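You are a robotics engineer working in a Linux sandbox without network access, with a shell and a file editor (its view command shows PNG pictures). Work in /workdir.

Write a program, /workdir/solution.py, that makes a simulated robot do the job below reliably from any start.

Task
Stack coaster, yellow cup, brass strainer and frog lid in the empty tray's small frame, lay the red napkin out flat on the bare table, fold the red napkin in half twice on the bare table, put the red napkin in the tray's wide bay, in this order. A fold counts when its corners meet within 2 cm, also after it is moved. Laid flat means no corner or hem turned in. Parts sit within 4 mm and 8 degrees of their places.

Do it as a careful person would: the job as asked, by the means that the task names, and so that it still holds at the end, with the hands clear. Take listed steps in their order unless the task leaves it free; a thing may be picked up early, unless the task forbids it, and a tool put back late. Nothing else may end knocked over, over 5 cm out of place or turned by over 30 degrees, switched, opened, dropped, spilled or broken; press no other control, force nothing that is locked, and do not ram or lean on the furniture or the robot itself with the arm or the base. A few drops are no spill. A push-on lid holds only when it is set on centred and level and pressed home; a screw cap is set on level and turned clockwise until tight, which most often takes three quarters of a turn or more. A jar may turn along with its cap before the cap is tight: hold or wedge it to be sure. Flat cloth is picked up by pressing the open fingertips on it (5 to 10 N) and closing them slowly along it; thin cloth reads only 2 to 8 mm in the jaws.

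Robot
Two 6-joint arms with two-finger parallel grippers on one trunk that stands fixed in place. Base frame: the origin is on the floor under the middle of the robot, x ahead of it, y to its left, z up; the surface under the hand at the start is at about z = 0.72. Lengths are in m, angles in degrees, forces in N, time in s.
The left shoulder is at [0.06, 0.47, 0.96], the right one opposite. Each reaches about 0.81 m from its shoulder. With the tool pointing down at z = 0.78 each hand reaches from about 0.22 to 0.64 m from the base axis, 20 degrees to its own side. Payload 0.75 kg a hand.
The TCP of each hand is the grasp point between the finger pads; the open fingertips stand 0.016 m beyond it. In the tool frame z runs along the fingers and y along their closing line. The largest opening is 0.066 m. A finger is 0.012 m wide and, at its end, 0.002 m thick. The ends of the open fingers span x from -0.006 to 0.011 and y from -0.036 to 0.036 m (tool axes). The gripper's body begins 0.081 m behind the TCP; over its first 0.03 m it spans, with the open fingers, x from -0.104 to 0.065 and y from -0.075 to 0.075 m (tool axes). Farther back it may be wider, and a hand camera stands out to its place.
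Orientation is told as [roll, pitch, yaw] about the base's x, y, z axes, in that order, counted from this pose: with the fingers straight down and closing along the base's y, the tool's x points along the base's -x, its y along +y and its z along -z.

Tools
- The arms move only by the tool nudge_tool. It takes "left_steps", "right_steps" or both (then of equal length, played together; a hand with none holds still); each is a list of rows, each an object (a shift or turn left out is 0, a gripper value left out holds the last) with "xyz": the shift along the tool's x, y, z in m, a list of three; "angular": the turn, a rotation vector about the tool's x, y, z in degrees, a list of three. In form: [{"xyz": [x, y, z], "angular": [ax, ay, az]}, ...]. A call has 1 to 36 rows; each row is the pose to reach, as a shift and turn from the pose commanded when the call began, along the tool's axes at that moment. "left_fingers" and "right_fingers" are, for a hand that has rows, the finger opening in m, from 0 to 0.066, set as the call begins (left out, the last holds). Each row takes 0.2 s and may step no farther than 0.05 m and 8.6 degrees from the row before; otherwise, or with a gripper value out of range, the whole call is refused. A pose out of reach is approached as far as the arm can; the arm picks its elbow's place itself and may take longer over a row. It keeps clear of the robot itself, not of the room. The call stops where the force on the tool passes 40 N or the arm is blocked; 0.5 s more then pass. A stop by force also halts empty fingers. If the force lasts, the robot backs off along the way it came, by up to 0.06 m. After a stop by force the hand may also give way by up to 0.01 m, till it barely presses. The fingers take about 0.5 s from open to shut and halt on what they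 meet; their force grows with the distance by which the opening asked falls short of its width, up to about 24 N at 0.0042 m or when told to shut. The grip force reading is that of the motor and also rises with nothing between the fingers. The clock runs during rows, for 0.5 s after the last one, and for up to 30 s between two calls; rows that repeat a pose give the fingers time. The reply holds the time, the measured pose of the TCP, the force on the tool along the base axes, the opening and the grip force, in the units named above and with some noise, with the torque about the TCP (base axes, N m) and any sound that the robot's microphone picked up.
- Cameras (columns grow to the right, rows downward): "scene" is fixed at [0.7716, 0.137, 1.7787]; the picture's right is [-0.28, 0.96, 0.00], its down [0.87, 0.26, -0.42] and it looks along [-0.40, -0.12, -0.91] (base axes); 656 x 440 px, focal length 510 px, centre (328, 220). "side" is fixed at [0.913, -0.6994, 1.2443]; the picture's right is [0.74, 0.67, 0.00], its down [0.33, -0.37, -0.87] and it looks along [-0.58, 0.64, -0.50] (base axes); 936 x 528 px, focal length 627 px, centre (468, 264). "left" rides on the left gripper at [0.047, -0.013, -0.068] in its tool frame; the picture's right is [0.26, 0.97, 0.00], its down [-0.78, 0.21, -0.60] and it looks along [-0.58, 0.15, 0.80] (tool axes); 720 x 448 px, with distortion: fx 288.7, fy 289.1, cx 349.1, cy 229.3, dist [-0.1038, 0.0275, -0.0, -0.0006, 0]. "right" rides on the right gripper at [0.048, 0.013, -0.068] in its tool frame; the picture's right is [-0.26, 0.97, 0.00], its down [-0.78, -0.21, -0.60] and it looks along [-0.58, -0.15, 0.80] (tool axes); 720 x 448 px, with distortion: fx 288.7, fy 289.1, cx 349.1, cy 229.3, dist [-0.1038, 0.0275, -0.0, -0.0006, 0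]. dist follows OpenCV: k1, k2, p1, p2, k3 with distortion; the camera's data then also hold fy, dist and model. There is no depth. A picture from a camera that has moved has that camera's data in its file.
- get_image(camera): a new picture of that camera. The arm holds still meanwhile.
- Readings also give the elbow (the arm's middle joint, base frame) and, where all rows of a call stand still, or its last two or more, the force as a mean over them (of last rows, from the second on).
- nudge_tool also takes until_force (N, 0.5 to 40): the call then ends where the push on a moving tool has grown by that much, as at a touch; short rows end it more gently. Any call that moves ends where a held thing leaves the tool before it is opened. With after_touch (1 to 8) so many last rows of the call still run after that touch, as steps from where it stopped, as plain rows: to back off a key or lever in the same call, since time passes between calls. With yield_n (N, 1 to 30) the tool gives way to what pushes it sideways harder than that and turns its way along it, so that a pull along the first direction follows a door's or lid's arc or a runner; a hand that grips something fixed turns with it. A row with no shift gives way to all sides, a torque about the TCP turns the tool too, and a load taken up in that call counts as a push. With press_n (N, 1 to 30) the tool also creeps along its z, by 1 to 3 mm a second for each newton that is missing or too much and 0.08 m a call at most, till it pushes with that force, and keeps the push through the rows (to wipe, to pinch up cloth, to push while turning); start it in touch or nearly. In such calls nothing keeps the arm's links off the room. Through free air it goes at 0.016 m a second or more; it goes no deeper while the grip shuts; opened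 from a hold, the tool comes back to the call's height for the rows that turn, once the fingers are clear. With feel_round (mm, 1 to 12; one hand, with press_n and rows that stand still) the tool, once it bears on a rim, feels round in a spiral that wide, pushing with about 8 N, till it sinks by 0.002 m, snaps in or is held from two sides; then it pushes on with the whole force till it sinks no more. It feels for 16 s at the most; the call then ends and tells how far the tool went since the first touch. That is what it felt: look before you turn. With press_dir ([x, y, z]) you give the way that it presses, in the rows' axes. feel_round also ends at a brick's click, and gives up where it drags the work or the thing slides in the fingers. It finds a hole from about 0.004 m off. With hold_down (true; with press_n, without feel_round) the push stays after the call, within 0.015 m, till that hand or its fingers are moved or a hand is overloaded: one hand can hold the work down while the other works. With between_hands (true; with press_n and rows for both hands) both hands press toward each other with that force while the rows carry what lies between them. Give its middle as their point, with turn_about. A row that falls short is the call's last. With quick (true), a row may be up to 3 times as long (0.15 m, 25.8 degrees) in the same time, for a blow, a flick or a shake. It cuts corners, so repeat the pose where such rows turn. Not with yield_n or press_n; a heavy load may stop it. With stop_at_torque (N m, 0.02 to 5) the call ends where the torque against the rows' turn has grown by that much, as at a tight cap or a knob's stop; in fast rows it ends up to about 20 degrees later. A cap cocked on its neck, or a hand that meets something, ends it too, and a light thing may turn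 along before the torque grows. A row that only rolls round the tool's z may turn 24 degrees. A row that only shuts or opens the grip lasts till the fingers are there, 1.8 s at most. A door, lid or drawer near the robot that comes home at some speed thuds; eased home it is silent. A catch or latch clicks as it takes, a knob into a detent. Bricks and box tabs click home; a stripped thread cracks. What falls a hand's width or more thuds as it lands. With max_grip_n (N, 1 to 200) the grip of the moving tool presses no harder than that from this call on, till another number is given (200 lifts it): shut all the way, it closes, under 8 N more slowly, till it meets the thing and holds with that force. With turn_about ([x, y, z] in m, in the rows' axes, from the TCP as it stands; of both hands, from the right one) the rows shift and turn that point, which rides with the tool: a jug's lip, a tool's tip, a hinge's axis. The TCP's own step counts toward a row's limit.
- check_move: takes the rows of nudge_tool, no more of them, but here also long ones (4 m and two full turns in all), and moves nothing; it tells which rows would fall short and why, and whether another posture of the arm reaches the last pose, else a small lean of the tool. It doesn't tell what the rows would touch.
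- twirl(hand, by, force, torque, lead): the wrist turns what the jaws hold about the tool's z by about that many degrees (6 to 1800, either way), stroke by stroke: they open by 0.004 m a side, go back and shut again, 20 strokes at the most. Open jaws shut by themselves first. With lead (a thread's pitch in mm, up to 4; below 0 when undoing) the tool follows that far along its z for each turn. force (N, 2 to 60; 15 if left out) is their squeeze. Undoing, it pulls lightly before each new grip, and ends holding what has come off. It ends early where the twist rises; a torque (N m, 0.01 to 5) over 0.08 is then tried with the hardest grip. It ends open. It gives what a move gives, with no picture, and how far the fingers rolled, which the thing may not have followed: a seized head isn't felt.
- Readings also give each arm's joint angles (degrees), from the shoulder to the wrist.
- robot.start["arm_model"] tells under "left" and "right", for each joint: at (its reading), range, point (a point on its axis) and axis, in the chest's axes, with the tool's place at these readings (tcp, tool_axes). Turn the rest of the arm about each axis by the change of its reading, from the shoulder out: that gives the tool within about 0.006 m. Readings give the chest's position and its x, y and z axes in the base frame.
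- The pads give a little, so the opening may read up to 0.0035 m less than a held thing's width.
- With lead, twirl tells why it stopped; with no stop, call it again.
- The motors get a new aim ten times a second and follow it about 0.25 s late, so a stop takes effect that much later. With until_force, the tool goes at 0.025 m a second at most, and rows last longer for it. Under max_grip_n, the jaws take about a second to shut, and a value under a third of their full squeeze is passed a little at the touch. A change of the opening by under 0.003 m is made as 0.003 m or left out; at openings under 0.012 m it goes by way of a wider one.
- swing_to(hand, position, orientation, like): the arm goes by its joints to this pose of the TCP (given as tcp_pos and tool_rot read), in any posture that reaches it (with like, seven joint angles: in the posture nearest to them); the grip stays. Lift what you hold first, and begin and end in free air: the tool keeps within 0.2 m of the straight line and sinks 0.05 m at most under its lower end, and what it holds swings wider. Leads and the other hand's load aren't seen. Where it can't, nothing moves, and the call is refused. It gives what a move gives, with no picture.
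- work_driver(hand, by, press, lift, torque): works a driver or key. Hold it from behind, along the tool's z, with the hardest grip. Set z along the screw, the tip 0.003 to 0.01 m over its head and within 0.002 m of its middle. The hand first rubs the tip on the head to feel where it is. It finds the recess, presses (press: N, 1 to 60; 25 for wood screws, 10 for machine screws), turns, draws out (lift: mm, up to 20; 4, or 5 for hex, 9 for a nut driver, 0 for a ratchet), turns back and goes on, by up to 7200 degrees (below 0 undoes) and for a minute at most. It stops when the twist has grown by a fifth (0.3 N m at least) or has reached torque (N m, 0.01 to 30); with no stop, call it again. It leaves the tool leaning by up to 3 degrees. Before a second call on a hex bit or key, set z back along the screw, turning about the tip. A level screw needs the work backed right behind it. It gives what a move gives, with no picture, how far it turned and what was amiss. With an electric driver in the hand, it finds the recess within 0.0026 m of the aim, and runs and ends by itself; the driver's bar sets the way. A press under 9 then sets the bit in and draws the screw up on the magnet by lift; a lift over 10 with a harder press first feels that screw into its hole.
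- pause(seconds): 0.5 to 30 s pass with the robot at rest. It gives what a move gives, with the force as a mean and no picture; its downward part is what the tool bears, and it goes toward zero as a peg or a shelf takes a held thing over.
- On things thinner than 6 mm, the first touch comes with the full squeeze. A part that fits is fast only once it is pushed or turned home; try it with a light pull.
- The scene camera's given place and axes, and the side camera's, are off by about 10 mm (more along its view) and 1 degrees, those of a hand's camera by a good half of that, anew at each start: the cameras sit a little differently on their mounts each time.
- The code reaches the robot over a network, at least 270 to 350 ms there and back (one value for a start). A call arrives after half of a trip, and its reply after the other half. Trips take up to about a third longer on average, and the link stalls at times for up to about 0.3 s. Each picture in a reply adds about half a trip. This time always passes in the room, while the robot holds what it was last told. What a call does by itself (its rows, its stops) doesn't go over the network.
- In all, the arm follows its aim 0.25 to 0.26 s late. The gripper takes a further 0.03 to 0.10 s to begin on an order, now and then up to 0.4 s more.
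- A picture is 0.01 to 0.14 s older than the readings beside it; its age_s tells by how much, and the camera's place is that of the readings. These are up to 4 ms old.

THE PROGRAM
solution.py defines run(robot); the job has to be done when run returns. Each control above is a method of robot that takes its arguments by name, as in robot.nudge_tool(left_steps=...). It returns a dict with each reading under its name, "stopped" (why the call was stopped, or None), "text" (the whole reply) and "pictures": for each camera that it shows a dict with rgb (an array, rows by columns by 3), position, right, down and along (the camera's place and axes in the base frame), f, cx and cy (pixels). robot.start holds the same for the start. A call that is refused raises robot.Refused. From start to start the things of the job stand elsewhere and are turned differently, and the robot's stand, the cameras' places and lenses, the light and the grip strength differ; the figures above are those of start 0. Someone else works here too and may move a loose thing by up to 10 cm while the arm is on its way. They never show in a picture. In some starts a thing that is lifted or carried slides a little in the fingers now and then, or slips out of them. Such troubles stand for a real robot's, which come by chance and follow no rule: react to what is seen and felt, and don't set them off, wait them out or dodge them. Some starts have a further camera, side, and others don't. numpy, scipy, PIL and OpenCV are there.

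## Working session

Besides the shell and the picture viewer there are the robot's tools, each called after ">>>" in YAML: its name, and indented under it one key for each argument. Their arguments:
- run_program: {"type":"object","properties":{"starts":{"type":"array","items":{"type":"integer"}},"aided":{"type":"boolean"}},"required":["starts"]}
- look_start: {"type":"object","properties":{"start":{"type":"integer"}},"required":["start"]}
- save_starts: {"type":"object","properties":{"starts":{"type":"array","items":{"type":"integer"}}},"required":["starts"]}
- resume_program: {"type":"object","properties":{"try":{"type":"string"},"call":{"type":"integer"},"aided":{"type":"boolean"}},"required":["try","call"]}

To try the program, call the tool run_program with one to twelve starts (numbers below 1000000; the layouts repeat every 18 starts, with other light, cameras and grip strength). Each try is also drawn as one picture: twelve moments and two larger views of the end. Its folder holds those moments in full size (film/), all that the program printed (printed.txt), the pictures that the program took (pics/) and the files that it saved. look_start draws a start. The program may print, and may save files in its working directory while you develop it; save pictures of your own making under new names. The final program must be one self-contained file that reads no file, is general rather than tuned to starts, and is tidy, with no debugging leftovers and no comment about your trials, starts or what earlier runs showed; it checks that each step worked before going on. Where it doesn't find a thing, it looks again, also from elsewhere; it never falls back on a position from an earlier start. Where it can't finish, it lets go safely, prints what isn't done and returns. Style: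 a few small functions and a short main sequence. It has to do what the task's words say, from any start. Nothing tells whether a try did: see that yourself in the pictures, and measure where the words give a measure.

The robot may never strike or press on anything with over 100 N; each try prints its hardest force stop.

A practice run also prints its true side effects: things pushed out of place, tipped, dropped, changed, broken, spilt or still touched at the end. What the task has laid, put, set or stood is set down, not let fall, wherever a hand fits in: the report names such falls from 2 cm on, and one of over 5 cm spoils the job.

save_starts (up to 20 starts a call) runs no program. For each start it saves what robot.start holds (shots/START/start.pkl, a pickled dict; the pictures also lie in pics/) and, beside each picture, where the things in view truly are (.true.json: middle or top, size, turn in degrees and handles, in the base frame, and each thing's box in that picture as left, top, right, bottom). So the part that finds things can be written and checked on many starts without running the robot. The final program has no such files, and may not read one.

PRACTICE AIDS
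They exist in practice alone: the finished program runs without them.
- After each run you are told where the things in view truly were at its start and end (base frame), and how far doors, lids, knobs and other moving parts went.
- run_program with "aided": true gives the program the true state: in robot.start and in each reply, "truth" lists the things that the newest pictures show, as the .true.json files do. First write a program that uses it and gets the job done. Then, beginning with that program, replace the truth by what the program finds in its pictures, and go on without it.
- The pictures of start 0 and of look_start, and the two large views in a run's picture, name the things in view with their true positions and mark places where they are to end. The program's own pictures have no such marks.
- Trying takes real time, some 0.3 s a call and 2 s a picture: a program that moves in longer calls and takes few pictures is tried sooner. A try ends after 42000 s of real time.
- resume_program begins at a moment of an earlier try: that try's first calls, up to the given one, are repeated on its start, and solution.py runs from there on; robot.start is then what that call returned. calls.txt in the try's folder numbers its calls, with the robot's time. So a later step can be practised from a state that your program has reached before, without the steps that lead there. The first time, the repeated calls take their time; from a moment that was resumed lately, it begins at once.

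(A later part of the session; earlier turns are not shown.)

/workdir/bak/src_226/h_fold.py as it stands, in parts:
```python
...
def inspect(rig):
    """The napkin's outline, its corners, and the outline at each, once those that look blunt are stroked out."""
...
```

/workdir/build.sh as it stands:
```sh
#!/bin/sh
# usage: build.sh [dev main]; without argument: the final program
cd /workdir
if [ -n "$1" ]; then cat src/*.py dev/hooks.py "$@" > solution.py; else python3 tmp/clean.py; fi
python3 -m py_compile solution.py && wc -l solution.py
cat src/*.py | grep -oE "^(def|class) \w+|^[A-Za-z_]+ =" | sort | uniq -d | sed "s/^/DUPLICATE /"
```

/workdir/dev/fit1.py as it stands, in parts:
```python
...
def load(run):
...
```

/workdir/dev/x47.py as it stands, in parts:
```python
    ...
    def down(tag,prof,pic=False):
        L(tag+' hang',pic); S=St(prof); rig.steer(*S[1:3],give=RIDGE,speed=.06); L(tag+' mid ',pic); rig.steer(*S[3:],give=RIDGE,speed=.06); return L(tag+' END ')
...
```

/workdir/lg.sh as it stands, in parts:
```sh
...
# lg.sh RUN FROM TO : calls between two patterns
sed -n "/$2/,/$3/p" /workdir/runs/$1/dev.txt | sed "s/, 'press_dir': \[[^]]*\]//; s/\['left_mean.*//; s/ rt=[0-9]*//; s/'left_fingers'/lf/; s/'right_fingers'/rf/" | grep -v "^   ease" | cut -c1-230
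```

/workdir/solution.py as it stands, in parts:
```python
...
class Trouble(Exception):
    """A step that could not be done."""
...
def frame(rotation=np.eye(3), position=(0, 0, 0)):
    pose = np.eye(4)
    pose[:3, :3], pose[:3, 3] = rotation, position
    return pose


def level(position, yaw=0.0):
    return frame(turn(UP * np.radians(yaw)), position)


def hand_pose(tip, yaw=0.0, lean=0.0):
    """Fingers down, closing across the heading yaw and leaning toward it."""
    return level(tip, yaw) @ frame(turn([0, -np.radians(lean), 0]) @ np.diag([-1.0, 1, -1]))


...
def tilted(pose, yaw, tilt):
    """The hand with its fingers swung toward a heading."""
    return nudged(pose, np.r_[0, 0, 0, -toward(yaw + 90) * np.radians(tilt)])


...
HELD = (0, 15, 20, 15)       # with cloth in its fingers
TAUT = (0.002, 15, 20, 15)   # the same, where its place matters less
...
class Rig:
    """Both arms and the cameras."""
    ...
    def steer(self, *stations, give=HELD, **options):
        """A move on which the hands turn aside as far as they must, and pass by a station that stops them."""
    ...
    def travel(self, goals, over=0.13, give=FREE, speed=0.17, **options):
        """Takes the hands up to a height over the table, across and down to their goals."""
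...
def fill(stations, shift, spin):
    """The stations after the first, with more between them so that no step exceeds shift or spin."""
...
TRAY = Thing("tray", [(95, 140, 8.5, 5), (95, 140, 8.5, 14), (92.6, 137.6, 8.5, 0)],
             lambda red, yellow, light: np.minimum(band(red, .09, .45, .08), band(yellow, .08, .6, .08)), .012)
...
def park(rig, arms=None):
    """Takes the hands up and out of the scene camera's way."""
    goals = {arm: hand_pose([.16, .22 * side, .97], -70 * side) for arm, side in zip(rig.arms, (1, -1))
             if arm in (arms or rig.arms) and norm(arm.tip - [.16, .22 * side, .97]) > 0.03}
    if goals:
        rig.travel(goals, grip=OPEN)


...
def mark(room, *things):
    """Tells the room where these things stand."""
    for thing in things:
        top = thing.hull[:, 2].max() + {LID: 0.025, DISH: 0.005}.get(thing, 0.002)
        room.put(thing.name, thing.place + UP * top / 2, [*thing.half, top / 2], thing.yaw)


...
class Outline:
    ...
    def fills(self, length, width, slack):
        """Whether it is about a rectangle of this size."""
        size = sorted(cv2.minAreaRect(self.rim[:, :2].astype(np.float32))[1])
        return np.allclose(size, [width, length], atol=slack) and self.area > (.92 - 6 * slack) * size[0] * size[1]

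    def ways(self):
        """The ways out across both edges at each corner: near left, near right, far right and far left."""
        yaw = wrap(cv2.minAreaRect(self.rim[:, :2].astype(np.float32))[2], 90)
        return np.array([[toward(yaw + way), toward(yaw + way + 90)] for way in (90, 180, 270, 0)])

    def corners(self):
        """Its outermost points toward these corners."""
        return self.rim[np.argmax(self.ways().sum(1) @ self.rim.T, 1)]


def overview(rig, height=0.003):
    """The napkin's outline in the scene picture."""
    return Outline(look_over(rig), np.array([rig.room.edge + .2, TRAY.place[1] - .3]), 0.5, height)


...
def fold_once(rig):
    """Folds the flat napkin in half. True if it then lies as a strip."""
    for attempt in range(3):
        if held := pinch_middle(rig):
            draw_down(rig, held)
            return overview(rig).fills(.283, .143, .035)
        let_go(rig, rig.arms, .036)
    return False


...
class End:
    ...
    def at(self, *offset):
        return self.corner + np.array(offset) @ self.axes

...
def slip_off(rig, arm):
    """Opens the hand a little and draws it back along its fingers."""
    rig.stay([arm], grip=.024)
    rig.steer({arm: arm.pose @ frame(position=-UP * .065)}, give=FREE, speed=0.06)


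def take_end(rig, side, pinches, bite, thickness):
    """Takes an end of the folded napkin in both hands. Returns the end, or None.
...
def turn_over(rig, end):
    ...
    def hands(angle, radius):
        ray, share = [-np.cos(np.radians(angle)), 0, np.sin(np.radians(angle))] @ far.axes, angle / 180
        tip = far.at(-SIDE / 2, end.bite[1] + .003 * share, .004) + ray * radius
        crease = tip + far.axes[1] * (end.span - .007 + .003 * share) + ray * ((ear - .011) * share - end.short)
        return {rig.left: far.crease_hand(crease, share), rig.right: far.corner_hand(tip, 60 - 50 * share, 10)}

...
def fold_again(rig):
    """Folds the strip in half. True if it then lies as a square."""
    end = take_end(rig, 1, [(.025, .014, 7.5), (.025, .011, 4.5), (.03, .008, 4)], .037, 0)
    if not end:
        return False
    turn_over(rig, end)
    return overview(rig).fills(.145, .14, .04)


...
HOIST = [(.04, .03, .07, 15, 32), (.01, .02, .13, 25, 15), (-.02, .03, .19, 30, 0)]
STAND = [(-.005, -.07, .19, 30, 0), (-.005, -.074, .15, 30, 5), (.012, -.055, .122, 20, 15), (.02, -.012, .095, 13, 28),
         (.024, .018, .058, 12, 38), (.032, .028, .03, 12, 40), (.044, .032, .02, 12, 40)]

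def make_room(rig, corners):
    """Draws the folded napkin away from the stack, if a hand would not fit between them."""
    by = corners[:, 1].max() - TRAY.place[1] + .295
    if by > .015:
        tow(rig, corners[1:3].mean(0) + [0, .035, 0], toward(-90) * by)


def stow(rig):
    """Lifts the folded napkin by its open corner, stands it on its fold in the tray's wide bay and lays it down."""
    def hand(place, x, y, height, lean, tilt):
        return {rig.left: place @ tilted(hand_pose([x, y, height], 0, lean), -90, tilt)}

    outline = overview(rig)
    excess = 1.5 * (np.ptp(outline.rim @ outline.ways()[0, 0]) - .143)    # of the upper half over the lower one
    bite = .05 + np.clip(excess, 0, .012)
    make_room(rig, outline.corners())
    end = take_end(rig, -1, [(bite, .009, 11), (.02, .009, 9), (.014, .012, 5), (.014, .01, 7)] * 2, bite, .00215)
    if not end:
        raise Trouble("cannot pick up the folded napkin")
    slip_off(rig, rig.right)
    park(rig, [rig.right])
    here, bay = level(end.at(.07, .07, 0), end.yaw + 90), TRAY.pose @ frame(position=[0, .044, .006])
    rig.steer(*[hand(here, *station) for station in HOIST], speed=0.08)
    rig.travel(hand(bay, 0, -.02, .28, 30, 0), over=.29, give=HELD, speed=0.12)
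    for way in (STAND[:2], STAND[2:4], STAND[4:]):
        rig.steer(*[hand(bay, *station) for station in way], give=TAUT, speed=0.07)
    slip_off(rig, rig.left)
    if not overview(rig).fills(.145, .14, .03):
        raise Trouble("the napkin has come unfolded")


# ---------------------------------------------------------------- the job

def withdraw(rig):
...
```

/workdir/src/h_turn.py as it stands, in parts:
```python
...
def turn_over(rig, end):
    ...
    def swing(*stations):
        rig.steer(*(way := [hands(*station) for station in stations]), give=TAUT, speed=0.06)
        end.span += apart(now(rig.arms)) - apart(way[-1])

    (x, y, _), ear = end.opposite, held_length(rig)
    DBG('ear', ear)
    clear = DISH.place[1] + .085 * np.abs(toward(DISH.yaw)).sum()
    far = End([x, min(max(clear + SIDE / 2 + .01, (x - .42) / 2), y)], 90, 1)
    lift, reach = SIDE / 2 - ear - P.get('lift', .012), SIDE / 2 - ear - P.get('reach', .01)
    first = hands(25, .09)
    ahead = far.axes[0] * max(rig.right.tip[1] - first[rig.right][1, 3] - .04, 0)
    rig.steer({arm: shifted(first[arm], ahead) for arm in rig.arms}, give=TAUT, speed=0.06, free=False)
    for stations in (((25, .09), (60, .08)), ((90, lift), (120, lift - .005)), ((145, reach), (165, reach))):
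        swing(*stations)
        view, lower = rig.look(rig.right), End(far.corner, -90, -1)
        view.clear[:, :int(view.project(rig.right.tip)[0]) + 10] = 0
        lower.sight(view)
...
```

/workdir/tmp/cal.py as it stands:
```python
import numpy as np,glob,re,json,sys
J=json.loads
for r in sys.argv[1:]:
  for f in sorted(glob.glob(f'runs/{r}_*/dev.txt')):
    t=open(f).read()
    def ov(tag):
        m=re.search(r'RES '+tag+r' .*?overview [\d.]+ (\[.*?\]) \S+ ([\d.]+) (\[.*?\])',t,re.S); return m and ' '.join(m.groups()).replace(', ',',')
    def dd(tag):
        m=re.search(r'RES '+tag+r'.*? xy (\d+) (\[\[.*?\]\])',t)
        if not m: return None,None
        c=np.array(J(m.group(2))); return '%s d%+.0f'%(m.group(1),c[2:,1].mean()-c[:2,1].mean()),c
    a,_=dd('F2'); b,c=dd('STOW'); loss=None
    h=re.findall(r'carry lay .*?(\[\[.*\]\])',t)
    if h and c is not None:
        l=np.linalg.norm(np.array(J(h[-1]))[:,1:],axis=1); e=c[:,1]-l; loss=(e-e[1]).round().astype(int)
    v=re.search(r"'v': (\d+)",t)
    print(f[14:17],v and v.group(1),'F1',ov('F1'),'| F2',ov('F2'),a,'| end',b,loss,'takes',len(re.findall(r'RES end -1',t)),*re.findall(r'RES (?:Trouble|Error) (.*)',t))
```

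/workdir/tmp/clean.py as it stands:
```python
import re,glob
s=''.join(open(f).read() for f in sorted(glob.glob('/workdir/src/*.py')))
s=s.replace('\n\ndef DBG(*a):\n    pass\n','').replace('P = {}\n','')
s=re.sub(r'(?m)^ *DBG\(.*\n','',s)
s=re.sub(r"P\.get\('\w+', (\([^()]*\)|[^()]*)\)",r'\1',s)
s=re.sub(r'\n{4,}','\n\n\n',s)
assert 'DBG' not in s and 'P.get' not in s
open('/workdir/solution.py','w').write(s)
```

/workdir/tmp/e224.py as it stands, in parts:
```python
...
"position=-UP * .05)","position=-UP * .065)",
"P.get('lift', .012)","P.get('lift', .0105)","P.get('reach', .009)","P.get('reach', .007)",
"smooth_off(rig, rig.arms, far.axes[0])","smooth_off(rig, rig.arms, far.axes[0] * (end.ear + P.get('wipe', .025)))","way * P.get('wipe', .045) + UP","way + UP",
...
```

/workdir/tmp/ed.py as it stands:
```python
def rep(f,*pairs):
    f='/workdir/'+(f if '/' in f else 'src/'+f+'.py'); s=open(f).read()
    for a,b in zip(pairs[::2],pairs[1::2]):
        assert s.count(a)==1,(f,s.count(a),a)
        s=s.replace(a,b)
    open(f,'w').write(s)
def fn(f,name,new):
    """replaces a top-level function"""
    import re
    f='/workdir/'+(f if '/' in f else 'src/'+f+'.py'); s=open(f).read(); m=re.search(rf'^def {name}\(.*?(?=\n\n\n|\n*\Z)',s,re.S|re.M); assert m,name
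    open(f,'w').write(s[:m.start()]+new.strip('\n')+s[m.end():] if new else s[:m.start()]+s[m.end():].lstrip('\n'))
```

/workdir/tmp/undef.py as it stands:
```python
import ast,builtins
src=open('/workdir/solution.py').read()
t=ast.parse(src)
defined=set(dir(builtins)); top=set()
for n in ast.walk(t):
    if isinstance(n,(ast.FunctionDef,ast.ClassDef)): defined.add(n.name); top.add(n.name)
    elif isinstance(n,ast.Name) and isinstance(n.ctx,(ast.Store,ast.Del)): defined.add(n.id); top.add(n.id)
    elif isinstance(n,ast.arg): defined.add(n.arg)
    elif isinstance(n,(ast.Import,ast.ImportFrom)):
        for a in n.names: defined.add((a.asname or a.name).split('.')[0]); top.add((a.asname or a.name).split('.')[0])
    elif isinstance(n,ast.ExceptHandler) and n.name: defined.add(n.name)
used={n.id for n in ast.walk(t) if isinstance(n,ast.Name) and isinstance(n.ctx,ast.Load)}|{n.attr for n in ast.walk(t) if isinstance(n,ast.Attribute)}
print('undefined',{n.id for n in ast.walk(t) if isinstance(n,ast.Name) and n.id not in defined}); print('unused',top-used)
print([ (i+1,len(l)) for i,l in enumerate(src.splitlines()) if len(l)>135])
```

```bash
cd /workdir && python3 - <<'E'
import pickle,numpy as np
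for run,name,lo,hi in (('254_start447','dish',260,310),('254_start455','strainer',60,200)):
    L=pickle.load(open(f'runs/{run}/log.pkl','rb'))[1]; last=None
    for e in L:
        if lo<=e[0]<=hi:
            T=e[2].get('truth') or []
            if isinstance(T,dict): T=sum(T.values(),[]) if isinstance(next(iter(T.values())),list) else [dict(v,name=k) for k,v in T.items()]
            for t in T:
                if name in str(t.get('name',t.get('thing',''))):
                    m=np.round(t['middle'],3)
                    if last is None or np.abs(m-last).max()>.0025: print(e[0],e[1],m); last=m
E
sed -n '/RES F1 /,/RES F2 /p' runs/254_start447/dev.txt | sed -n '/^#299/,$p' | grep -v "miss\|pic" | sed "s/, /,/g; s/  */ /g; s/\['left_mean.*//; s/F\[[^]]*\]//g" | cut -c1-150; grep -n "def stack" -B75 -A28 src/e_stack.py | cut -d- -f2- | cut -c1-140
```

```text
RES far [499,37] c [[0,16,10],[-10,6,16],[-124,12,115],[-126,3,108]] tips [[-94,107,86],[-107,17,67]] ['hd5 t32>-36','hd-1 t28>69'] [0.002,0.002]
 ease 0.0 ['hd42 t32>-35','hd0 t17>54']
#300 t=563.4 rt=838 10 {} l:[0.3709,0.0084,0.7743][-32.5,-3.9,47.2]  w0.002 r:[0.4691,-0.0212,0.7593][13.7,-9.5,-4.6]  w0.002 
RES sight ([0,-4],[[0,20,10],[9,10,16]])
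RES far [503,38] c [[0,20,10],[-9,10,16],[-66,25,75],[-67,15,69]] tips [[-32,121,40],[-59,29,24]] ['hd42 t33>-36','hd0 t17>54'] [0.002,0.002]
 ease 0.0 ['hd42 t32>-35','hd0 t17>54']
#303 t=565.6 rt=845 2 {} l:[0.3798,0.0121,0.7669][-31.8,-4.1,47.6]  w0.002 r:[0.4747,-0.0206,0.7591][13.9,-9.2,-5.4]  w0.002 
 ease 0.0 ['hd50 t32>-35','hd0 t15>49']
#304 t=567.0 rt=849 3 {} l:[0.3772,0.018,0.749][-32.2,-0.9,52.6]  w0.002 r:[0.472,-0.0155,0.7487][11.7,-10.0,-4.8]  w0.002 
RES far [503,38] c [[0,20,9],[-7,10,15],[-59,25,65],[-62,14,59]] tips [[-22,114,15],[-54,27,13]] ['hd49 t32>-35','hd-0 t16>48'] [0.002,0.002]
#306 t=569.1 rt=857 1 {'left_fingers': 0.026,'right_fingers': 0.026} l:[0.377,0.019,0.7481][-32.1,-0.6,53.2]  w0.0257 r:[0.4726,-0.0142,0.7489][11.9,-
RES off [488,34] [[-5,3,10],[5,-4,15],[6,-39,49],[15,-39,43]] tip [-11,-49,13]
 ease 0.3 ['hd42 t33>-24','hd9 t34>69']
#308 t=573.1 rt=868 12 {} l:[0.3749,0.071,0.7463][-31.7,-9.8,50.1]  w0.0257 r:[0.4727,0.0623,0.7455][30.1,-12.7,-1.2]  w0.0257 
RES off [487,74] [[-5,1,0],[5,-1,2],[19,-5,1],[23,-7,1]] tip [-8,-8,13]
 ease 0.0 ['hd41 t33>-23','hd9 t33>69']
#310 t=575.2 rt=872 4 {} l:[0.3767,0.0708,0.817][-32.0,-9.9,50.3]  w0.0257 r:[0.4717,0.0624,0.808][30.1,-12.5,-1.1]  w0.0257 
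 ease 0.3 ['hd-70 t0>-164','hd70 t0>179']
#311 t=581.7 rt=876 27 {'left_fingers': 0.066,'right_fingers': 0.066} l:[0.1793,0.2079,0.9795][-1.5,-2.7,-57.9]  w0.0659 r:[0.1889,-0.1953,0.9827][0.9
#312 t=583.1 rt=876 3 {'left_fingers': 0.066,'right_fingers': 0.066} l:[0.16,0.2199,0.9903][0.8,-0.9,-67.0]  w0.0659 r:[0.1624,-0.2195,0.9928][-1.4,-0
RES overview 0.0185 [138,154] 8 0.87 [147,121,134,110] (0.26,0.746)
RES F2 True 3D 29 xy 29 [[-16,5,3],[-5,3,2],[9,-1,1],[11,-6,1]]
    for attempt in range(3):
        rig.lower(end := hand(.002 * (part is LID)), min(clear, .003) + .005, .0008, part.in_hand[:3, 3])
        if norm((arm.pose @ part.in_hand - goal)[:2, 3]) < .0014:
            break
    part.put(arm.pose @ part.in_hand)
    if arm.tip[2] > end[arm][2, 3] + .0025:
        rig.move(now([arm]))
    rig.stay([arm], grip=arm.width + .008)
    rig.move(lifted(now([arm]), .02), speed=0.04)
    rig.move(lifted(now([arm]), .03), grip=OPEN)
    return True


def drag(rig, part, goal):
    """Draws a flat part over the table with shut fingertips."""
    arm = rig.left
    touch = unit(at_height(arm.shoulder - part.place, -TABLE)) * .01 + UP * part.hull[:, 2].max()
    outward, places = heading(part.place - arm.shoulder), np.linspace(part.place, goal[:3, 3], 5)
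    way, strain = min((rig.ease([{arm: hand_pose(place + touch, outward + side, 30)} for place in places], HELD, 0)
                       for side in (0, 45, 90)), key=lambda way: max(way[1], .002))
    if strain > Room.MARGIN:
        raise Trouble(f"cannot reach the {part.name}")
    rig.travel({arm: way[0][arm] @ frame(position=[.01, 0, -.07])}, grip=OPEN)
    if still_there(part, rig.look(arm)):
        rig.move(lifted(way[0], .02), lifted(way[0], .003), grip=0, speed=0.04)
        rig.press(arm, 4, 4)
        rig.move(*[lifted(station, arm.tip[2] - way[0][arm][2, 3]) for station in way[1:]], speed=0.04, **arm.pressing(4))
        rig.steer(lifted(now([arm]), .04), speed=0.08)


def bring_nearer(rig, part):
    """Moves a part that no hand can take to the stack to a free spot from which one can."""
    options = []
    for way in range(90, 300, 30):
        for distance in np.arange(.025, .23, .025):
            goal = shifted(part.pose, toward(way) * distance)
            if max(rig.room.top_near(point, .012) for point in apply(goal, part.hull[4::9])) == TABLE:
                cost, *plan = plan_grip(rig, part, part.pose, goal, .018) if part.round else [0]
                options.append((cost + plan_grip(rig, part, goal, seat(part))[0] + 200 * distance, goal, plan))
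            elif not part.round:
                break
    cost, goal, plan = min(options, key=lambda option: option[0], default=(NO_WAY, None, None))
    if cost >= NO_WAY:
        raise Trouble(f"cannot reach the {part.name}")
    if part.round:
        shift(rig, part, goal, *plan)
    else:
        drag(rig, part, goal)


def shift(rig, part, goal, arm, lean, taken, put):
    park(rig, [other for other in rig.arms if other is not arm])
    return take(rig, arm, part, taken, lean) and set_down(rig, arm, part, goal, put)


def seated(rig, arm, part, attempt):
    """Measures a part on the stack from two sides, and tells whether it sits in its place."""
    goal, views = seat(part), []
    outward = heading(goal[:3, 3] - arm.shoulder)
    for side in (-45, 35):
        rig.travel({arm: aimed(goal[:3, 3] + UP * part.height, outward + side, 0, .085)}, over=0)
        views.append(rig.look(arm))
    TRAY.put(TRAY.pose, TRAY.LYING / 4)
    TRAY.fit([view.without(part) for view in views])
    shape, sway = BORE if part is STRAINER else part, .12 if part is CUP else .005
    shape.put(seat(part), np.array([.003, .003, .001, sway, sway, .03]))
    clear = shape.fit(views, (8, 5, 4, 3)) > CLEARLY[part] - .05 * min(attempt, 3)
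    centred = norm(shape.error[:2]) < .0028 + .0002 * attempt
    good = clear and centred and norm(shape.error[3:5]) < .056 and abs(shape.error[5]) < .02
    if not good:
        shape.seek(views, seat(part), part.LOOSE * [1, 1, .3, 1, 1, 2])
    part.put(level(apply(shape.pose, UP * part.height) - UP * part.height, shape.yaw))
    return good


196:def stack(rig, part):
    """Puts one part on the stack."""
    mark(rig.room, *PARTS)
    del rig.room.boxes[part.name]
    put_down = count()
    for attempt in range(10):
        cost, *plan = plan_grip(rig, part, part.pose, seat(part))
        if cost >= NO_WAY:
            bring_nearer(rig, part)
        if cost >= NO_WAY or not shift(rig, part, seat(part), *plan):
            find_again(rig, part)
        elif seated(rig, plan[0], part, next(put_down)):
            return mark(rig.room, part)
    raise Trouble(f"the {part.name} does not sit in its place")Traceback (most recent call last):
  File "<stdin>", line 10, in <module>
KeyError: 'middle'
```

```bash
cd /workdir && python3 - <<'E'
import pickle,numpy as np
for run,name,lo,hi in (('254_start447','bamboo dish',0,400),('254_start455','brass strainer',0,200)):
    L=pickle.load(open(f'runs/{run}/log.pkl','rb'))[1]; last=None
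    for e in L:
        if lo<=e[0]<=hi:
            T=e[2].get('truth') or []
            for t in T:
                if name==t.get('name') and 'middle' in t:
                    m=np.round(t['middle'],3)
                    if last is None or np.abs(m-last).max()>.0025: print(e[0],e[1],m); last=m
    print(str(T[0])[:200])
E
grep -v " miss \| ease " runs/254_start455/dev.txt | sed -n '/^#7[0-9] /,/^#112 /p' | sed "s/, /,/g; s/  */ /g; s/\['left_mean.*//; s/F\[[^]]*\]//g; s/ t=[0-9.]* rt=[0-9]*//" | cut -c1-130 | tail -52
```

```text
{'name': 'wooden coaster', 'centre': [0.436, 0.278, 0.734], 'size': [0.054, 0.08, 0.017], 'yaw': 90.0, 'tilt': 0, 'foot_top_z': [0.726, 0.743]}
{'name': 'wooden coaster', 'centre': [0.385, 0.324, 0.734], 'size': [0.054, 0.08, 0.017], 'yaw': 90.0, 'tilt': 0, 'foot_top_z': [0.726, 0.743]}
#70 pic {'camera': 'left'}
#71 3 {} l:[0.6532,0.2265,0.7884][-3.6,-24.2,-17.9]  w0.0659 
#72 2 {} l:[0.6541,0.2261,0.7728][-3.3,-24.2,-17.9]  w0.0659 
#73 2 {} l:[0.653,0.2269,0.7667][-3.1,-24.0,-17.9]  w0.0659 
#74 1 {'max_grip_n': 22,'left_fingers': 0.0} l:[0.6513,0.2272,0.7633][-2.8,-23.8,-18.2]  w0.0 
#75 3 {'left_fingers': 0.066} l:[0.6521,0.2271,0.7855][-2.8,-23.8,-18.2]  w0.0655 
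#76 27 {'left_fingers': 0.066} l:[0.2516,0.2169,0.9694][-0.8,-5.1,-58.4]  w0.0655 
#77 6 {'left_fingers': 0.066} l:[0.1624,0.2159,0.9888][-0.9,-0.2,-67.3]  w0.0655 
#78 pic {'camera': 'scene'}
#79 27 {'left_fingers': 0.066} l:[0.598,0.3025,0.8632][-3.8,-30.8,-14.2]  w0.0655 
#80 3 {'left_fingers': 0.066} l:[0.6299,0.3088,0.8289][-4.7,-33.1,-9.5]  w0.0655 
#81 pic {'camera': 'left'}
#82 6 {'left_fingers': 0.066} l:[0.6986,0.2911,0.8217][-4.0,-34.0,-10.7]  w0.0655 
#83 pic {'camera': 'left'}
#84 3 {} l:[0.6951,0.2939,0.791][-3.8,-34.1,-10.7]  w0.0655 
#85 3 {} l:[0.6956,0.2927,0.7722][-3.7,-34.2,-10.5]  w0.0655 
#86 2 {} l:[0.6952,0.2945,0.7656][-3.9,-34.4,-10.5]  w0.0655 
#87 1 {'max_grip_n': 22,'left_fingers': 0.0} l:[0.6945,0.2949,0.7646][-3.7,-34.3,-10.7]  w0.0533 
#88 3 {} l:[0.6924,0.295,0.7814][-3.6,-33.6,-10.5]  w0.0533 
#89 18 {} l:[0.3946,0.3329,0.8219][-1.2,-37.0,-69.1]  w0.0529 
#90 1 {} l:[0.3895,0.3337,0.8206][-2.7,-36.1,-68.0]  w0.0529 
#91 pic {'camera': 'left'}
#92 2 {} l:[0.3908,0.335,0.8071][-0.6,-37.5,-69.2]  w0.0529 
#93 pic {'camera': 'left'}
#94 2 {} l:[0.3913,0.3359,0.7951][1.0,-38.2,-69.7]  w0.0529 
#95 1 {} l:[0.3898,0.3356,0.7945][0.9,-38.1,-70.0]  w0.0529 
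#96 1 {} l:[0.3929,0.3344,0.7944][0.8,-38.6,-69.7]  w0.0529 
#97 1 {} l:[0.3894,0.3356,0.7932][0.9,-38.2,-69.9]  w0.0529 
#98 1 {} l:[0.3905,0.3352,0.7931][1.1,-38.3,-70.1]  w0.0529 
#99 2 {} l:[0.3922,0.3348,0.789][0.7,-38.5,-69.5]  w0.0529 
#100 1 {} l:[0.3907,0.3353,0.795][0.5,-38.3,-69.2]  w0.0529 
#101 2 {} l:[0.3911,0.3347,0.7882][0.8,-38.3,-70.1]  w0.0529 
#102 1 {'left_fingers': 0.0609} l:[0.392,0.3343,0.7874][0.8,-38.3,-70.2]  w0.0608 
#103 3 {} l:[0.3901,0.3344,0.8077][1.0,-38.4,-70.5]  w0.0608 
#104 2 {'left_fingers': 0.066} l:[0.3915,0.3332,0.8397][1.2,-38.9,-70.7]  w0.0659 
#105 10 {} l:[0.3817,0.3343,0.8748][-2.1,-0.7,-65.0]  w0.0659 
#106 pic {'camera': 'left'}
#107 26 {} l:[0.3728,0.322,0.8779][-1.2,2.4,14.9]  w0.0659 
#108 pic {'camera': 'left'}
#109 14 {'left_fingers': 0.066} l:[0.4217,0.1861,0.8582][-2.1,-4.2,-34.4]  w0.0659 
#110 pic {'camera': 'left'}
#111 4 {'left_fingers': 0.066} l:[0.4386,0.1718,0.8055][-2.2,-4.2,-34.8]  w0.0659 
#112 pic {'camera': 'left'}
```

```bash
cd /workdir && python3 - <<'E'
import pickle,numpy as np
for run,name,lo,hi in (('254_start447','bamboo dish',0,400),('254_start455','brass strainer',0,200)):
    L=pickle.load(open(f'runs/{run}/log.pkl','rb'))[1]; last=None; prev=None
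    for e in L:
        for t in e[2].get('truth') or []:
            if name==t.get('name') and 'centre' in t:
                m=np.round(t['centre'],3)
                if last is None or np.abs(m-last).max()>.0025: print(prev,e[0],e[1],m,t['tilt'],t['yaw']); last=m
                prev=e[0]
E
grep -v " miss \| ease " runs/254_start455/dev.txt | sed -n '/^#112 /,/^#124 /p' | sed "s/, /,/g; s/  */ /g; s/\['left_mean.*//; s/ t=[0-9.]* rt=[0-9]*//" | cut -c1-150; grep -n "^def take" -A32 src/e_stack.py | cut -d- -f2- | cut -c1-140
```

```text
None 2 scene [ 0.486 -0.223  0.731] 0 -99.0
280 282 side [ 0.484 -0.22   0.731] 0 -99.0
282 284 side [ 0.485 -0.166  0.767] 29 -97.0
284 286 side [ 0.497 -0.167  0.731] 0 -97.0
None 2 scene [0.438 0.171 0.736] 0 28.0
112 121 scene [0.37  0.176 0.743] 74 156.0
125 132 scene [0.368 0.164 0.743] 73 162.0
146 153 scene [0.364 0.156 0.743] 73 163.0
163 170 scene [0.36  0.146 0.743] 73 145.0
180 187 scene [0.344 0.153 0.743] 73 -152.0
191 198 scene [0.34  0.138 0.743] 73 143.0
#112 pic {'camera': 'left'}
#113 2 {} l:[0.4379,0.1722,0.7844][-2.2,-4.3,-34.5] F[1.2,-0.2,2.7] w0.0659 
#114 3 {} l:[0.4373,0.173,0.7633][-2.2,-3.8,-34.3] F[-2.8,1.1,2.5] w0.0659 
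#115 1 {} l:[0.4408,0.1723,0.7611][-2.1,-4.8,-34.1] F[0.9,-0.6,3.6] w0.0659 
#116 1 {'max_grip_n': 22,'left_fingers': 0.0} l:[0.4411,0.1734,0.7605][-1.8,-4.8,-34.3] F[-2.7,3.1,4.2] w0.0511 
#117 3 {} l:[0.4412,0.1729,0.7828][-1.9,-4.8,-34.4] F[1.1,-0.4,-5.6] w0.0511 
#118 15 {} l:[0.4571,0.244,0.8554][-2.3,-5.0,-28.7] F[-1.0,0.4,0.5] w0.0086 stopped in row 9 (left hand): the held thing left the tool; the commanded 
#119 1 {'left_fingers': 0.066} l:[0.4573,0.2437,0.855][-2.3,-5.2,-28.8] F[1.8,-0.5,-0.9] w0.0659 
#120 18 {'left_fingers': 0.066} l:[0.1609,0.2146,0.9851][-2.5,0.9,-67.2] F[0.9,-1.5,-5.0] w0.0659 
#121 pic {'camera': 'scene'}
#122 14 {'left_fingers': 0.066} l:[0.3446,0.1918,0.8555][-2.6,-3.1,-40.8] F[-0.5,0.7,2.7] w0.0659 
#123 pic {'camera': 'left'}
#124 4 {'left_fingers': 0.066} l:[0.3693,0.1738,0.8065][-2.1,-4.7,-40.1] F[-5.8,4.1,2.5] w0.0659 
67:def take(rig, arm, part, yaw, lean):
    """Looks at a part on the way down to it, grips and lifts it. False if it had moved or is not held."""
    for rise in (.1, .02 + part.height):
        pose = shifted(grip_pose(part, part.place, yaw, lean), UP * rise)
        rig.travel({arm: pose if rise < .1 else aimed(pose[:3, 3] - UP * rise, yaw, lean, rise)},
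                   over=.13 * (rise == .1), grip=OPEN)
        if part.place[2] < TABLE + .04 and not still_there(part, rig.look(arm)):
            return False
    goal = {arm: grip_pose(part, part.place, yaw, lean)}
    if rig.move(lifted(goal, .025), speed=0.07) and rig.lower(goal, within=.002):
        rig.stay([arm], grip=0, max_grip_n=22)
    across = level([0, 0, 0], heading(arm.pose[:3, 1]) - 90)
    centred = part.place + across[:3, 1] * ((arm.tip - part.place) @ across[:3, 1])
    part.in_hand = np.linalg.inv(arm.pose) @ shifted(across, centred)
    rig.move(lifted(now([arm]), .025), speed=0.06, grip=None if holds(arm) else OPEN)
    return holds(arm)


def in_hand(rig, arm, part):
    """Measures how the part sits in the fingers."""
    part.put(arm.pose @ part.in_hand, part.LOOSE * (1 if part.round else np.array([1, .3, 1, .2, 1, .3])))
    if part.fit([rig.look(arm)], (24, 16, 10, 6, 4, 3)) > 0.25:
        part.in_hand = np.linalg.inv(arm.pose) @ part.pose


def carry(rig, arm, part, end):
    """Takes the held part to just above the hand's end pose, on the lowest way round or over the other things."""
    def route(aside):
        bend = {arm: shifted(arm.halfway(arm.pose, end), np.cross(unit(end[:3, 3] - arm.tip), UP) * aside)}
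        way = [now([arm]), *fill([now([arm]), bend, {arm: end}], 0.02, 12)]
        feet = np.array([(station[arm] @ part.in_hand)[:3, 3] for station in way])
        rises = np.array([min(rig.room.top_near(foot, part.half.max() + .05) - TABLE, .085) for foot in feet]) + .02
        way, strain = rig.ease([lifted(*pair) for pair in zip(way, TABLE + rises - feet[:, 2])], give)
```

```bash
cd /workdir && for s in 454 446 447 448 449 450 451 452 453; do echo "== $s"; grep ^RES runs/254_start$s/dev.txt | cut -c5-200 | sed 's/, /,/g; s/  */ /g' | grep -E "^ ?(ridge|trial)$([ $s = 454 ] && echo '|before|grips|LAY|hang|down|land|stage')"; done; grep -n "'ridge'\|'trial'" -A3 dev/log3.py | cut -c1-330 | head -12
```

```text
== 454
 grips [3,17,7,3] [-15 20] [0,243]
 before [116,374,-131,143]
 land r [1,1,3] -0.6
 before [-127,140,-119,115]
 land l [-1,-1,3] 0.6
 trial [0.0022,0.0017]
 hang T-B [[28,20],[35,5]] y [-11,9,-14,-9] x [-20,8,-17,18] z [44,32,33,28] [253]
 down [0.33 0.027] [[35,10],[-7,-19]] [256] ['hd-89 t39>24','hd-267 t20>60'] [0.0,0.0017]
== 446
 trial [0.0018,0.0018]
== 447
 trial [0.0016,0.0016]
== 448
 trial [0.0017,0.0015]
== 449
 trial [0.0019,0.0017]
== 450
 trial [0.0016,0.0016]
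== 451
 trial [0.0016,0.0016]
== 452
 trial [0.0017,0.0017]
== 453
 trial [0.0018,0.0018]
42:    if n=='trial': log('RES  trial',[x.width for x in rig.arms])
43-    if n=='grips': log('RES  grips',mm(tc(False)[:,2]-TABLE),a[0],mm([a[1],norm(a[2][0]-a[2][1])]))
44-    if n=='down': HAS['end']=a[0]; c=tc()[HAS['o1']]; log('RES  down',a[0][:2].round(3),mm((c[1::2]-c[::2])[:,:2]),mm([norm(rig.left.tip-rig.right.tip)]),[show(x.pose) for x in rig.arms],[x.width for x in rig.arms])
45-def h_f1(r,rig):
--
68:    if n=='ridge': h_pl(None,rig,a[0])
69-    if n=='ear': log('RES  ear',mm([a[0]]))
70-    if n=='crease': log('RES  crease',EU(a[0],a[1]-a[0].corner)[:2])
71-    if n=='pinched': end,A=a; c=O4(tc()); log('RES  pinched',A.width,show(A.pose),EU(end,A.tip-end.corner),'moved',EU(end,(c-HAS['c0'])[held_idx(end)]),[(EU(end,np.array(t)/1000+TRAY.place-end.corner)[1],m) for t,m in HAS.pop('cl')])
```

```bash
cd /workdir/tmp && python3 - <<'E'
from ed import *
rep('h_turn',"P.get('lift', .012)","P.get('lift', .0105)","P.get('reach', .01)","P.get('reach', .0085)",
"(ear - .011) * share","(ear - .013) * share",
"(.024, .018, .058, 12, 38), (.032, .028, .03, 12, 40), (.044, .032, .02, 12, 40)]","(.024, .018, .058, 12, 38), (.032, .028, .03, 12, 40), (.044, .032, .02, 12, 40)]")
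fn('h_turn','stow','''def stow(rig):
    """Lifts the folded napkin by its open corner, stands it on its fold in the tray's wide bay and lays it down.

    That leaves slack in the lower half. A last low pull takes it out, unless the upper half is too long anyway.
    """
    def hand(place, x, y, height, lean, tilt):
        return {rig.left: place @ tilted(hand_pose([x, y, height], 0, lean), -90, tilt)}

    outline = overview(rig)
    overhang = np.interp(np.ptp(outline.rim @ outline.ways()[0, 0]), [.144, .152], [0, 1])
    bite, pull = .05 + .01 * overhang, np.array([0, .015, -.007, 0, 0]) * (1 - overhang)
    make_room(rig, outline.corners())
    end = take_end(rig, -1, [(bite, .009, 11), (.02, .009, 9), (.014, .012, 5), (.014, .01, 7)] * 2, bite, .00215)
    if not end:
        raise Trouble("cannot pick up the folded napkin")
    slip_off(rig, rig.right)
    park(rig, [rig.right])
    here, bay = level(end.at(.07, .07, 0), end.yaw + 90), TRAY.pose @ frame(position=[0, .044 - pull[1] / 2, .006])
    rig.steer(*[hand(here, *station) for station in HOIST], speed=0.08)
    rig.travel(hand(bay, 0, -.02, .28, 30, 0), over=.29, give=HELD, speed=0.12)
    for way in (STAND[:2], STAND[2:4], [*STAND[4:], STAND[-1] + pull]):
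        rig.steer(*[hand(bay, *station) for station in way], give=TAUT, speed=0.07)
    slip_off(rig, rig.left)
    if not overview(rig, .009).fills(.143, .139, .016):
        raise Trouble("the napkin has not stayed folded")
''')
rep('d_survey',"DISH: 0.005}","DISH: 0.008}")
E
cd .. && ./build.sh && python3 tmp/undef.py && grep -n "^def stow" -A26 solution.py | head -30; grep -h "RES overview" runs/254_*/dev.txt | wc -l; python3 tmp/cal.py 254 | cut -c1-120; grep -n "^def park" -A10 solution.py; cp solution.py bak/final_255.py; cp -r src bak/src_255
```

```text
1953 solution.py
undefined set()
unused {'__init__', '_'}
[]
1900:def stow(rig):
1901-    """Lifts the folded napkin by its open corner, stands it on its fold in the tray's wide bay and lays it down.
1902-
1903-    That leaves slack in the lower half. A last low pull takes it out, unless the upper half is too long anyway.
1904-    """
1905-    def hand(place, x, y, height, lean, tilt):
1906-        return {rig.left: place @ tilted(hand_pose([x, y, height], 0, lean), -90, tilt)}
1907-
1908-    outline = overview(rig)
1909-    overhang = np.interp(np.ptp(outline.rim @ outline.ways()[0, 0]), [.144, .152], [0, 1])
1910-    bite, pull = .05 + .01 * overhang, np.array([0, .015, -.007, 0, 0]) * (1 - overhang)
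1911-    make_room(rig, outline.corners())
1912-    end = take_end(rig, -1, [(bite, .009, 11), (.02, .009, 9), (.014, .012, 5), (.014, .01, 7)] * 2, bite, .00215)
1913-    if not end:
1914-        raise Trouble("cannot pick up the folded napkin")
1915-    slip_off(rig, rig.right)
1916-    park(rig, [rig.right])
1917-    here, bay = level(end.at(.07, .07, 0), end.yaw + 90), TRAY.pose @ frame(position=[0, .044 - pull[1] / 2, .006])
1918-    rig.steer(*[hand(here, *station) for station in HOIST], speed=0.08)
1919-    rig.travel(hand(bay, 0, -.02, .28, 30, 0), over=.29, give=HELD, speed=0.12)
1920-    for way in (STAND[:2], STAND[2:4], [*STAND[4:], STAND[-1] + pull]):
1921-        rig.steer(*[hand(bay, *station) for station in way], give=TAUT, speed=0.07)
1922-    slip_off(rig, rig.left)
1923-    if not overview(rig, .009).fills(.143, .139, .016):
1924-        raise Trouble("the napkin has not stayed folded")
1925-
1926-
0
446 1 F1 [137,280] 0.92 [131,270,130,271] | F2 [142,145] 0.87 [143,113,134,129] 21 d+8 | end 47 d-11 [  0   0 -46   7] t
447 1 F1 [136,280] 0.91 [130,265,131,260] | F2 [138,153] 0.88 [147,121,134,110] 29 d-8 | end 58 d-42 [  5   0 -22 -31] t
448 0 F1 [139,286] 0.91 [132,275,134,270] | F2 [146,147] 0.91 [130,132,134,141] 25 d+10 | end 33 d+26 [-2  0  8 17] take
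449 3 F1 [136,282] 0.94 [130,274,132,273] | F2 [140,142] 0.91 [129,118,136,138] 14 d+4 | end 14 d-4 [ 0  0 -3 -2] takes 
450 2 F1 [137,279] 0.93 [131,267,126,273] | F2 [139,140] 0.91 [134,115,135,128] 13 d+8 | end 11 d+0 [-9  0 -4 -8] takes 
451 2 F1 [137,285] 0.9 [133,263,130,270] | F2 [141,145] 0.91 [120,132,134,132] 12 d+0 | end 60 d+40 [  9   0 121  40] ta
452 0 F1 [137,283] 0.92 [127,271,133,270] | F2 [148,148] 0.89 [124,144,132,134] 23 d+6 | end 15 d-2 [ 0  0 -1 -4] takes 
453 0 F1 [138,285] 0.91 [133,265,129,270] | F2 [140,149] 0.9 [118,134,129,142] 26 d+12 | end 19 d+6 [ 2  0  5 -5] takes 
454 3 F1 [134,260] 0.75 [89,245,127,246] | F2 [128,136] 0.87 [119,97,125,115] 41 d+6 | end 43 d-8 None takes 2 cannot pi
455 1 F1 None | F2 None None | end None None takes 0 the strainer does not sit in its place
756:def park(rig, arms=None):
757-    """Takes the hands up and out of the scene camera's way."""
758-    goals = {arm: hand_pose([.16, .22 * side, .97], -70 * side) for arm, side in zip(rig.arms, (1, -1))
759-             if arm in (arms or rig.arms) and norm(arm.tip - [.16, .22 * side, .97]) > 0.03}
760-    if goals:
761-        rig.travel(goals, grip=OPEN)
762-
763-
764-def find_crate(view):
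765-    """The corner of the tall yellow crate that is nearest to the work, or None."""
766-    red, yellow, light = np.moveaxis(view.tints - view.mount.wood, -1, 0)
```

```bash
cd /workdir/tmp && python3 - <<'E'
from ed import *
rep('h_fold',"fills(.283, .143, .035)","fills(.284, .134, .015)")
rep('h_turn',"fills(.145, .14, .04)","fills(.144, .139, .014)")
E
cd .. && ./build.sh && python3 tmp/undef.py && python3 - <<'E'
import solution as s, numpy as np
p=s.tilted(s.hand_pose([.4,.3,.75],0,12),-90,40)
st=np.array(s.STAND[-1])+np.zeros(5)
w=s.fill([{'a':p},{'a':p.copy()}],.02,12) if False else None
import inspect; print(inspect.getsource(s.fill)); print(inspect.getsource(s.Rig.steer)); print(s.STAND[-1]+np.array([0,.015,-.007,0,0]))
E
cp solution.py bak/final_255.py; rm -rf bak/src_255; cp -r src bak/src_255
```

```text
1953 solution.py
undefined set()
unused {'_', '__init__'}
[]
def fill(stations, shift, spin):
    """The stations after the first, with more between them so that no step exceeds shift or spin."""
    dense = []
    for last, goals in zip(stations, stations[1:]):
        gaps = [gap(last[arm], goals[arm]) for arm in goals]
        steps = max(1, int(np.ceil(max(max(norm(s) / shift, np.degrees(norm(r)) / spin) for s, r in gaps))))
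        dense += [{arm: between(last[arm], goals[arm], (k + 1) / steps) for arm in goals} for k in range(steps)]
    return dense

    def steer(self, *stations, give=HELD, **options):
        """A move on which the hands turn aside as far as they must, and pass by a station that stops them."""
        for shift in (give[0], FREE[0]):
            way, strain = self.ease(fill([now(stations[0]), *stations], 0.04, 12), (shift, *give[1:]), options.get("grip"))
            if strain < Room.MARGIN:
                break
        else:
            raise Trouble("no clear way for the arms")
        for attempt in range(3):
            if (through := self.move(*way, **options)) or self.slipped:
                return through
            reached = np.argmin([sum(norm(arm.tip - goal[:3, 3]) for arm, goal in goals.items()) for goals in way])
            way = way[reached + 2:] or way[-1:]
        return False

[4.4e-02 4.7e-02 1.3e-02 1.2e+01 4.0e+01]
```

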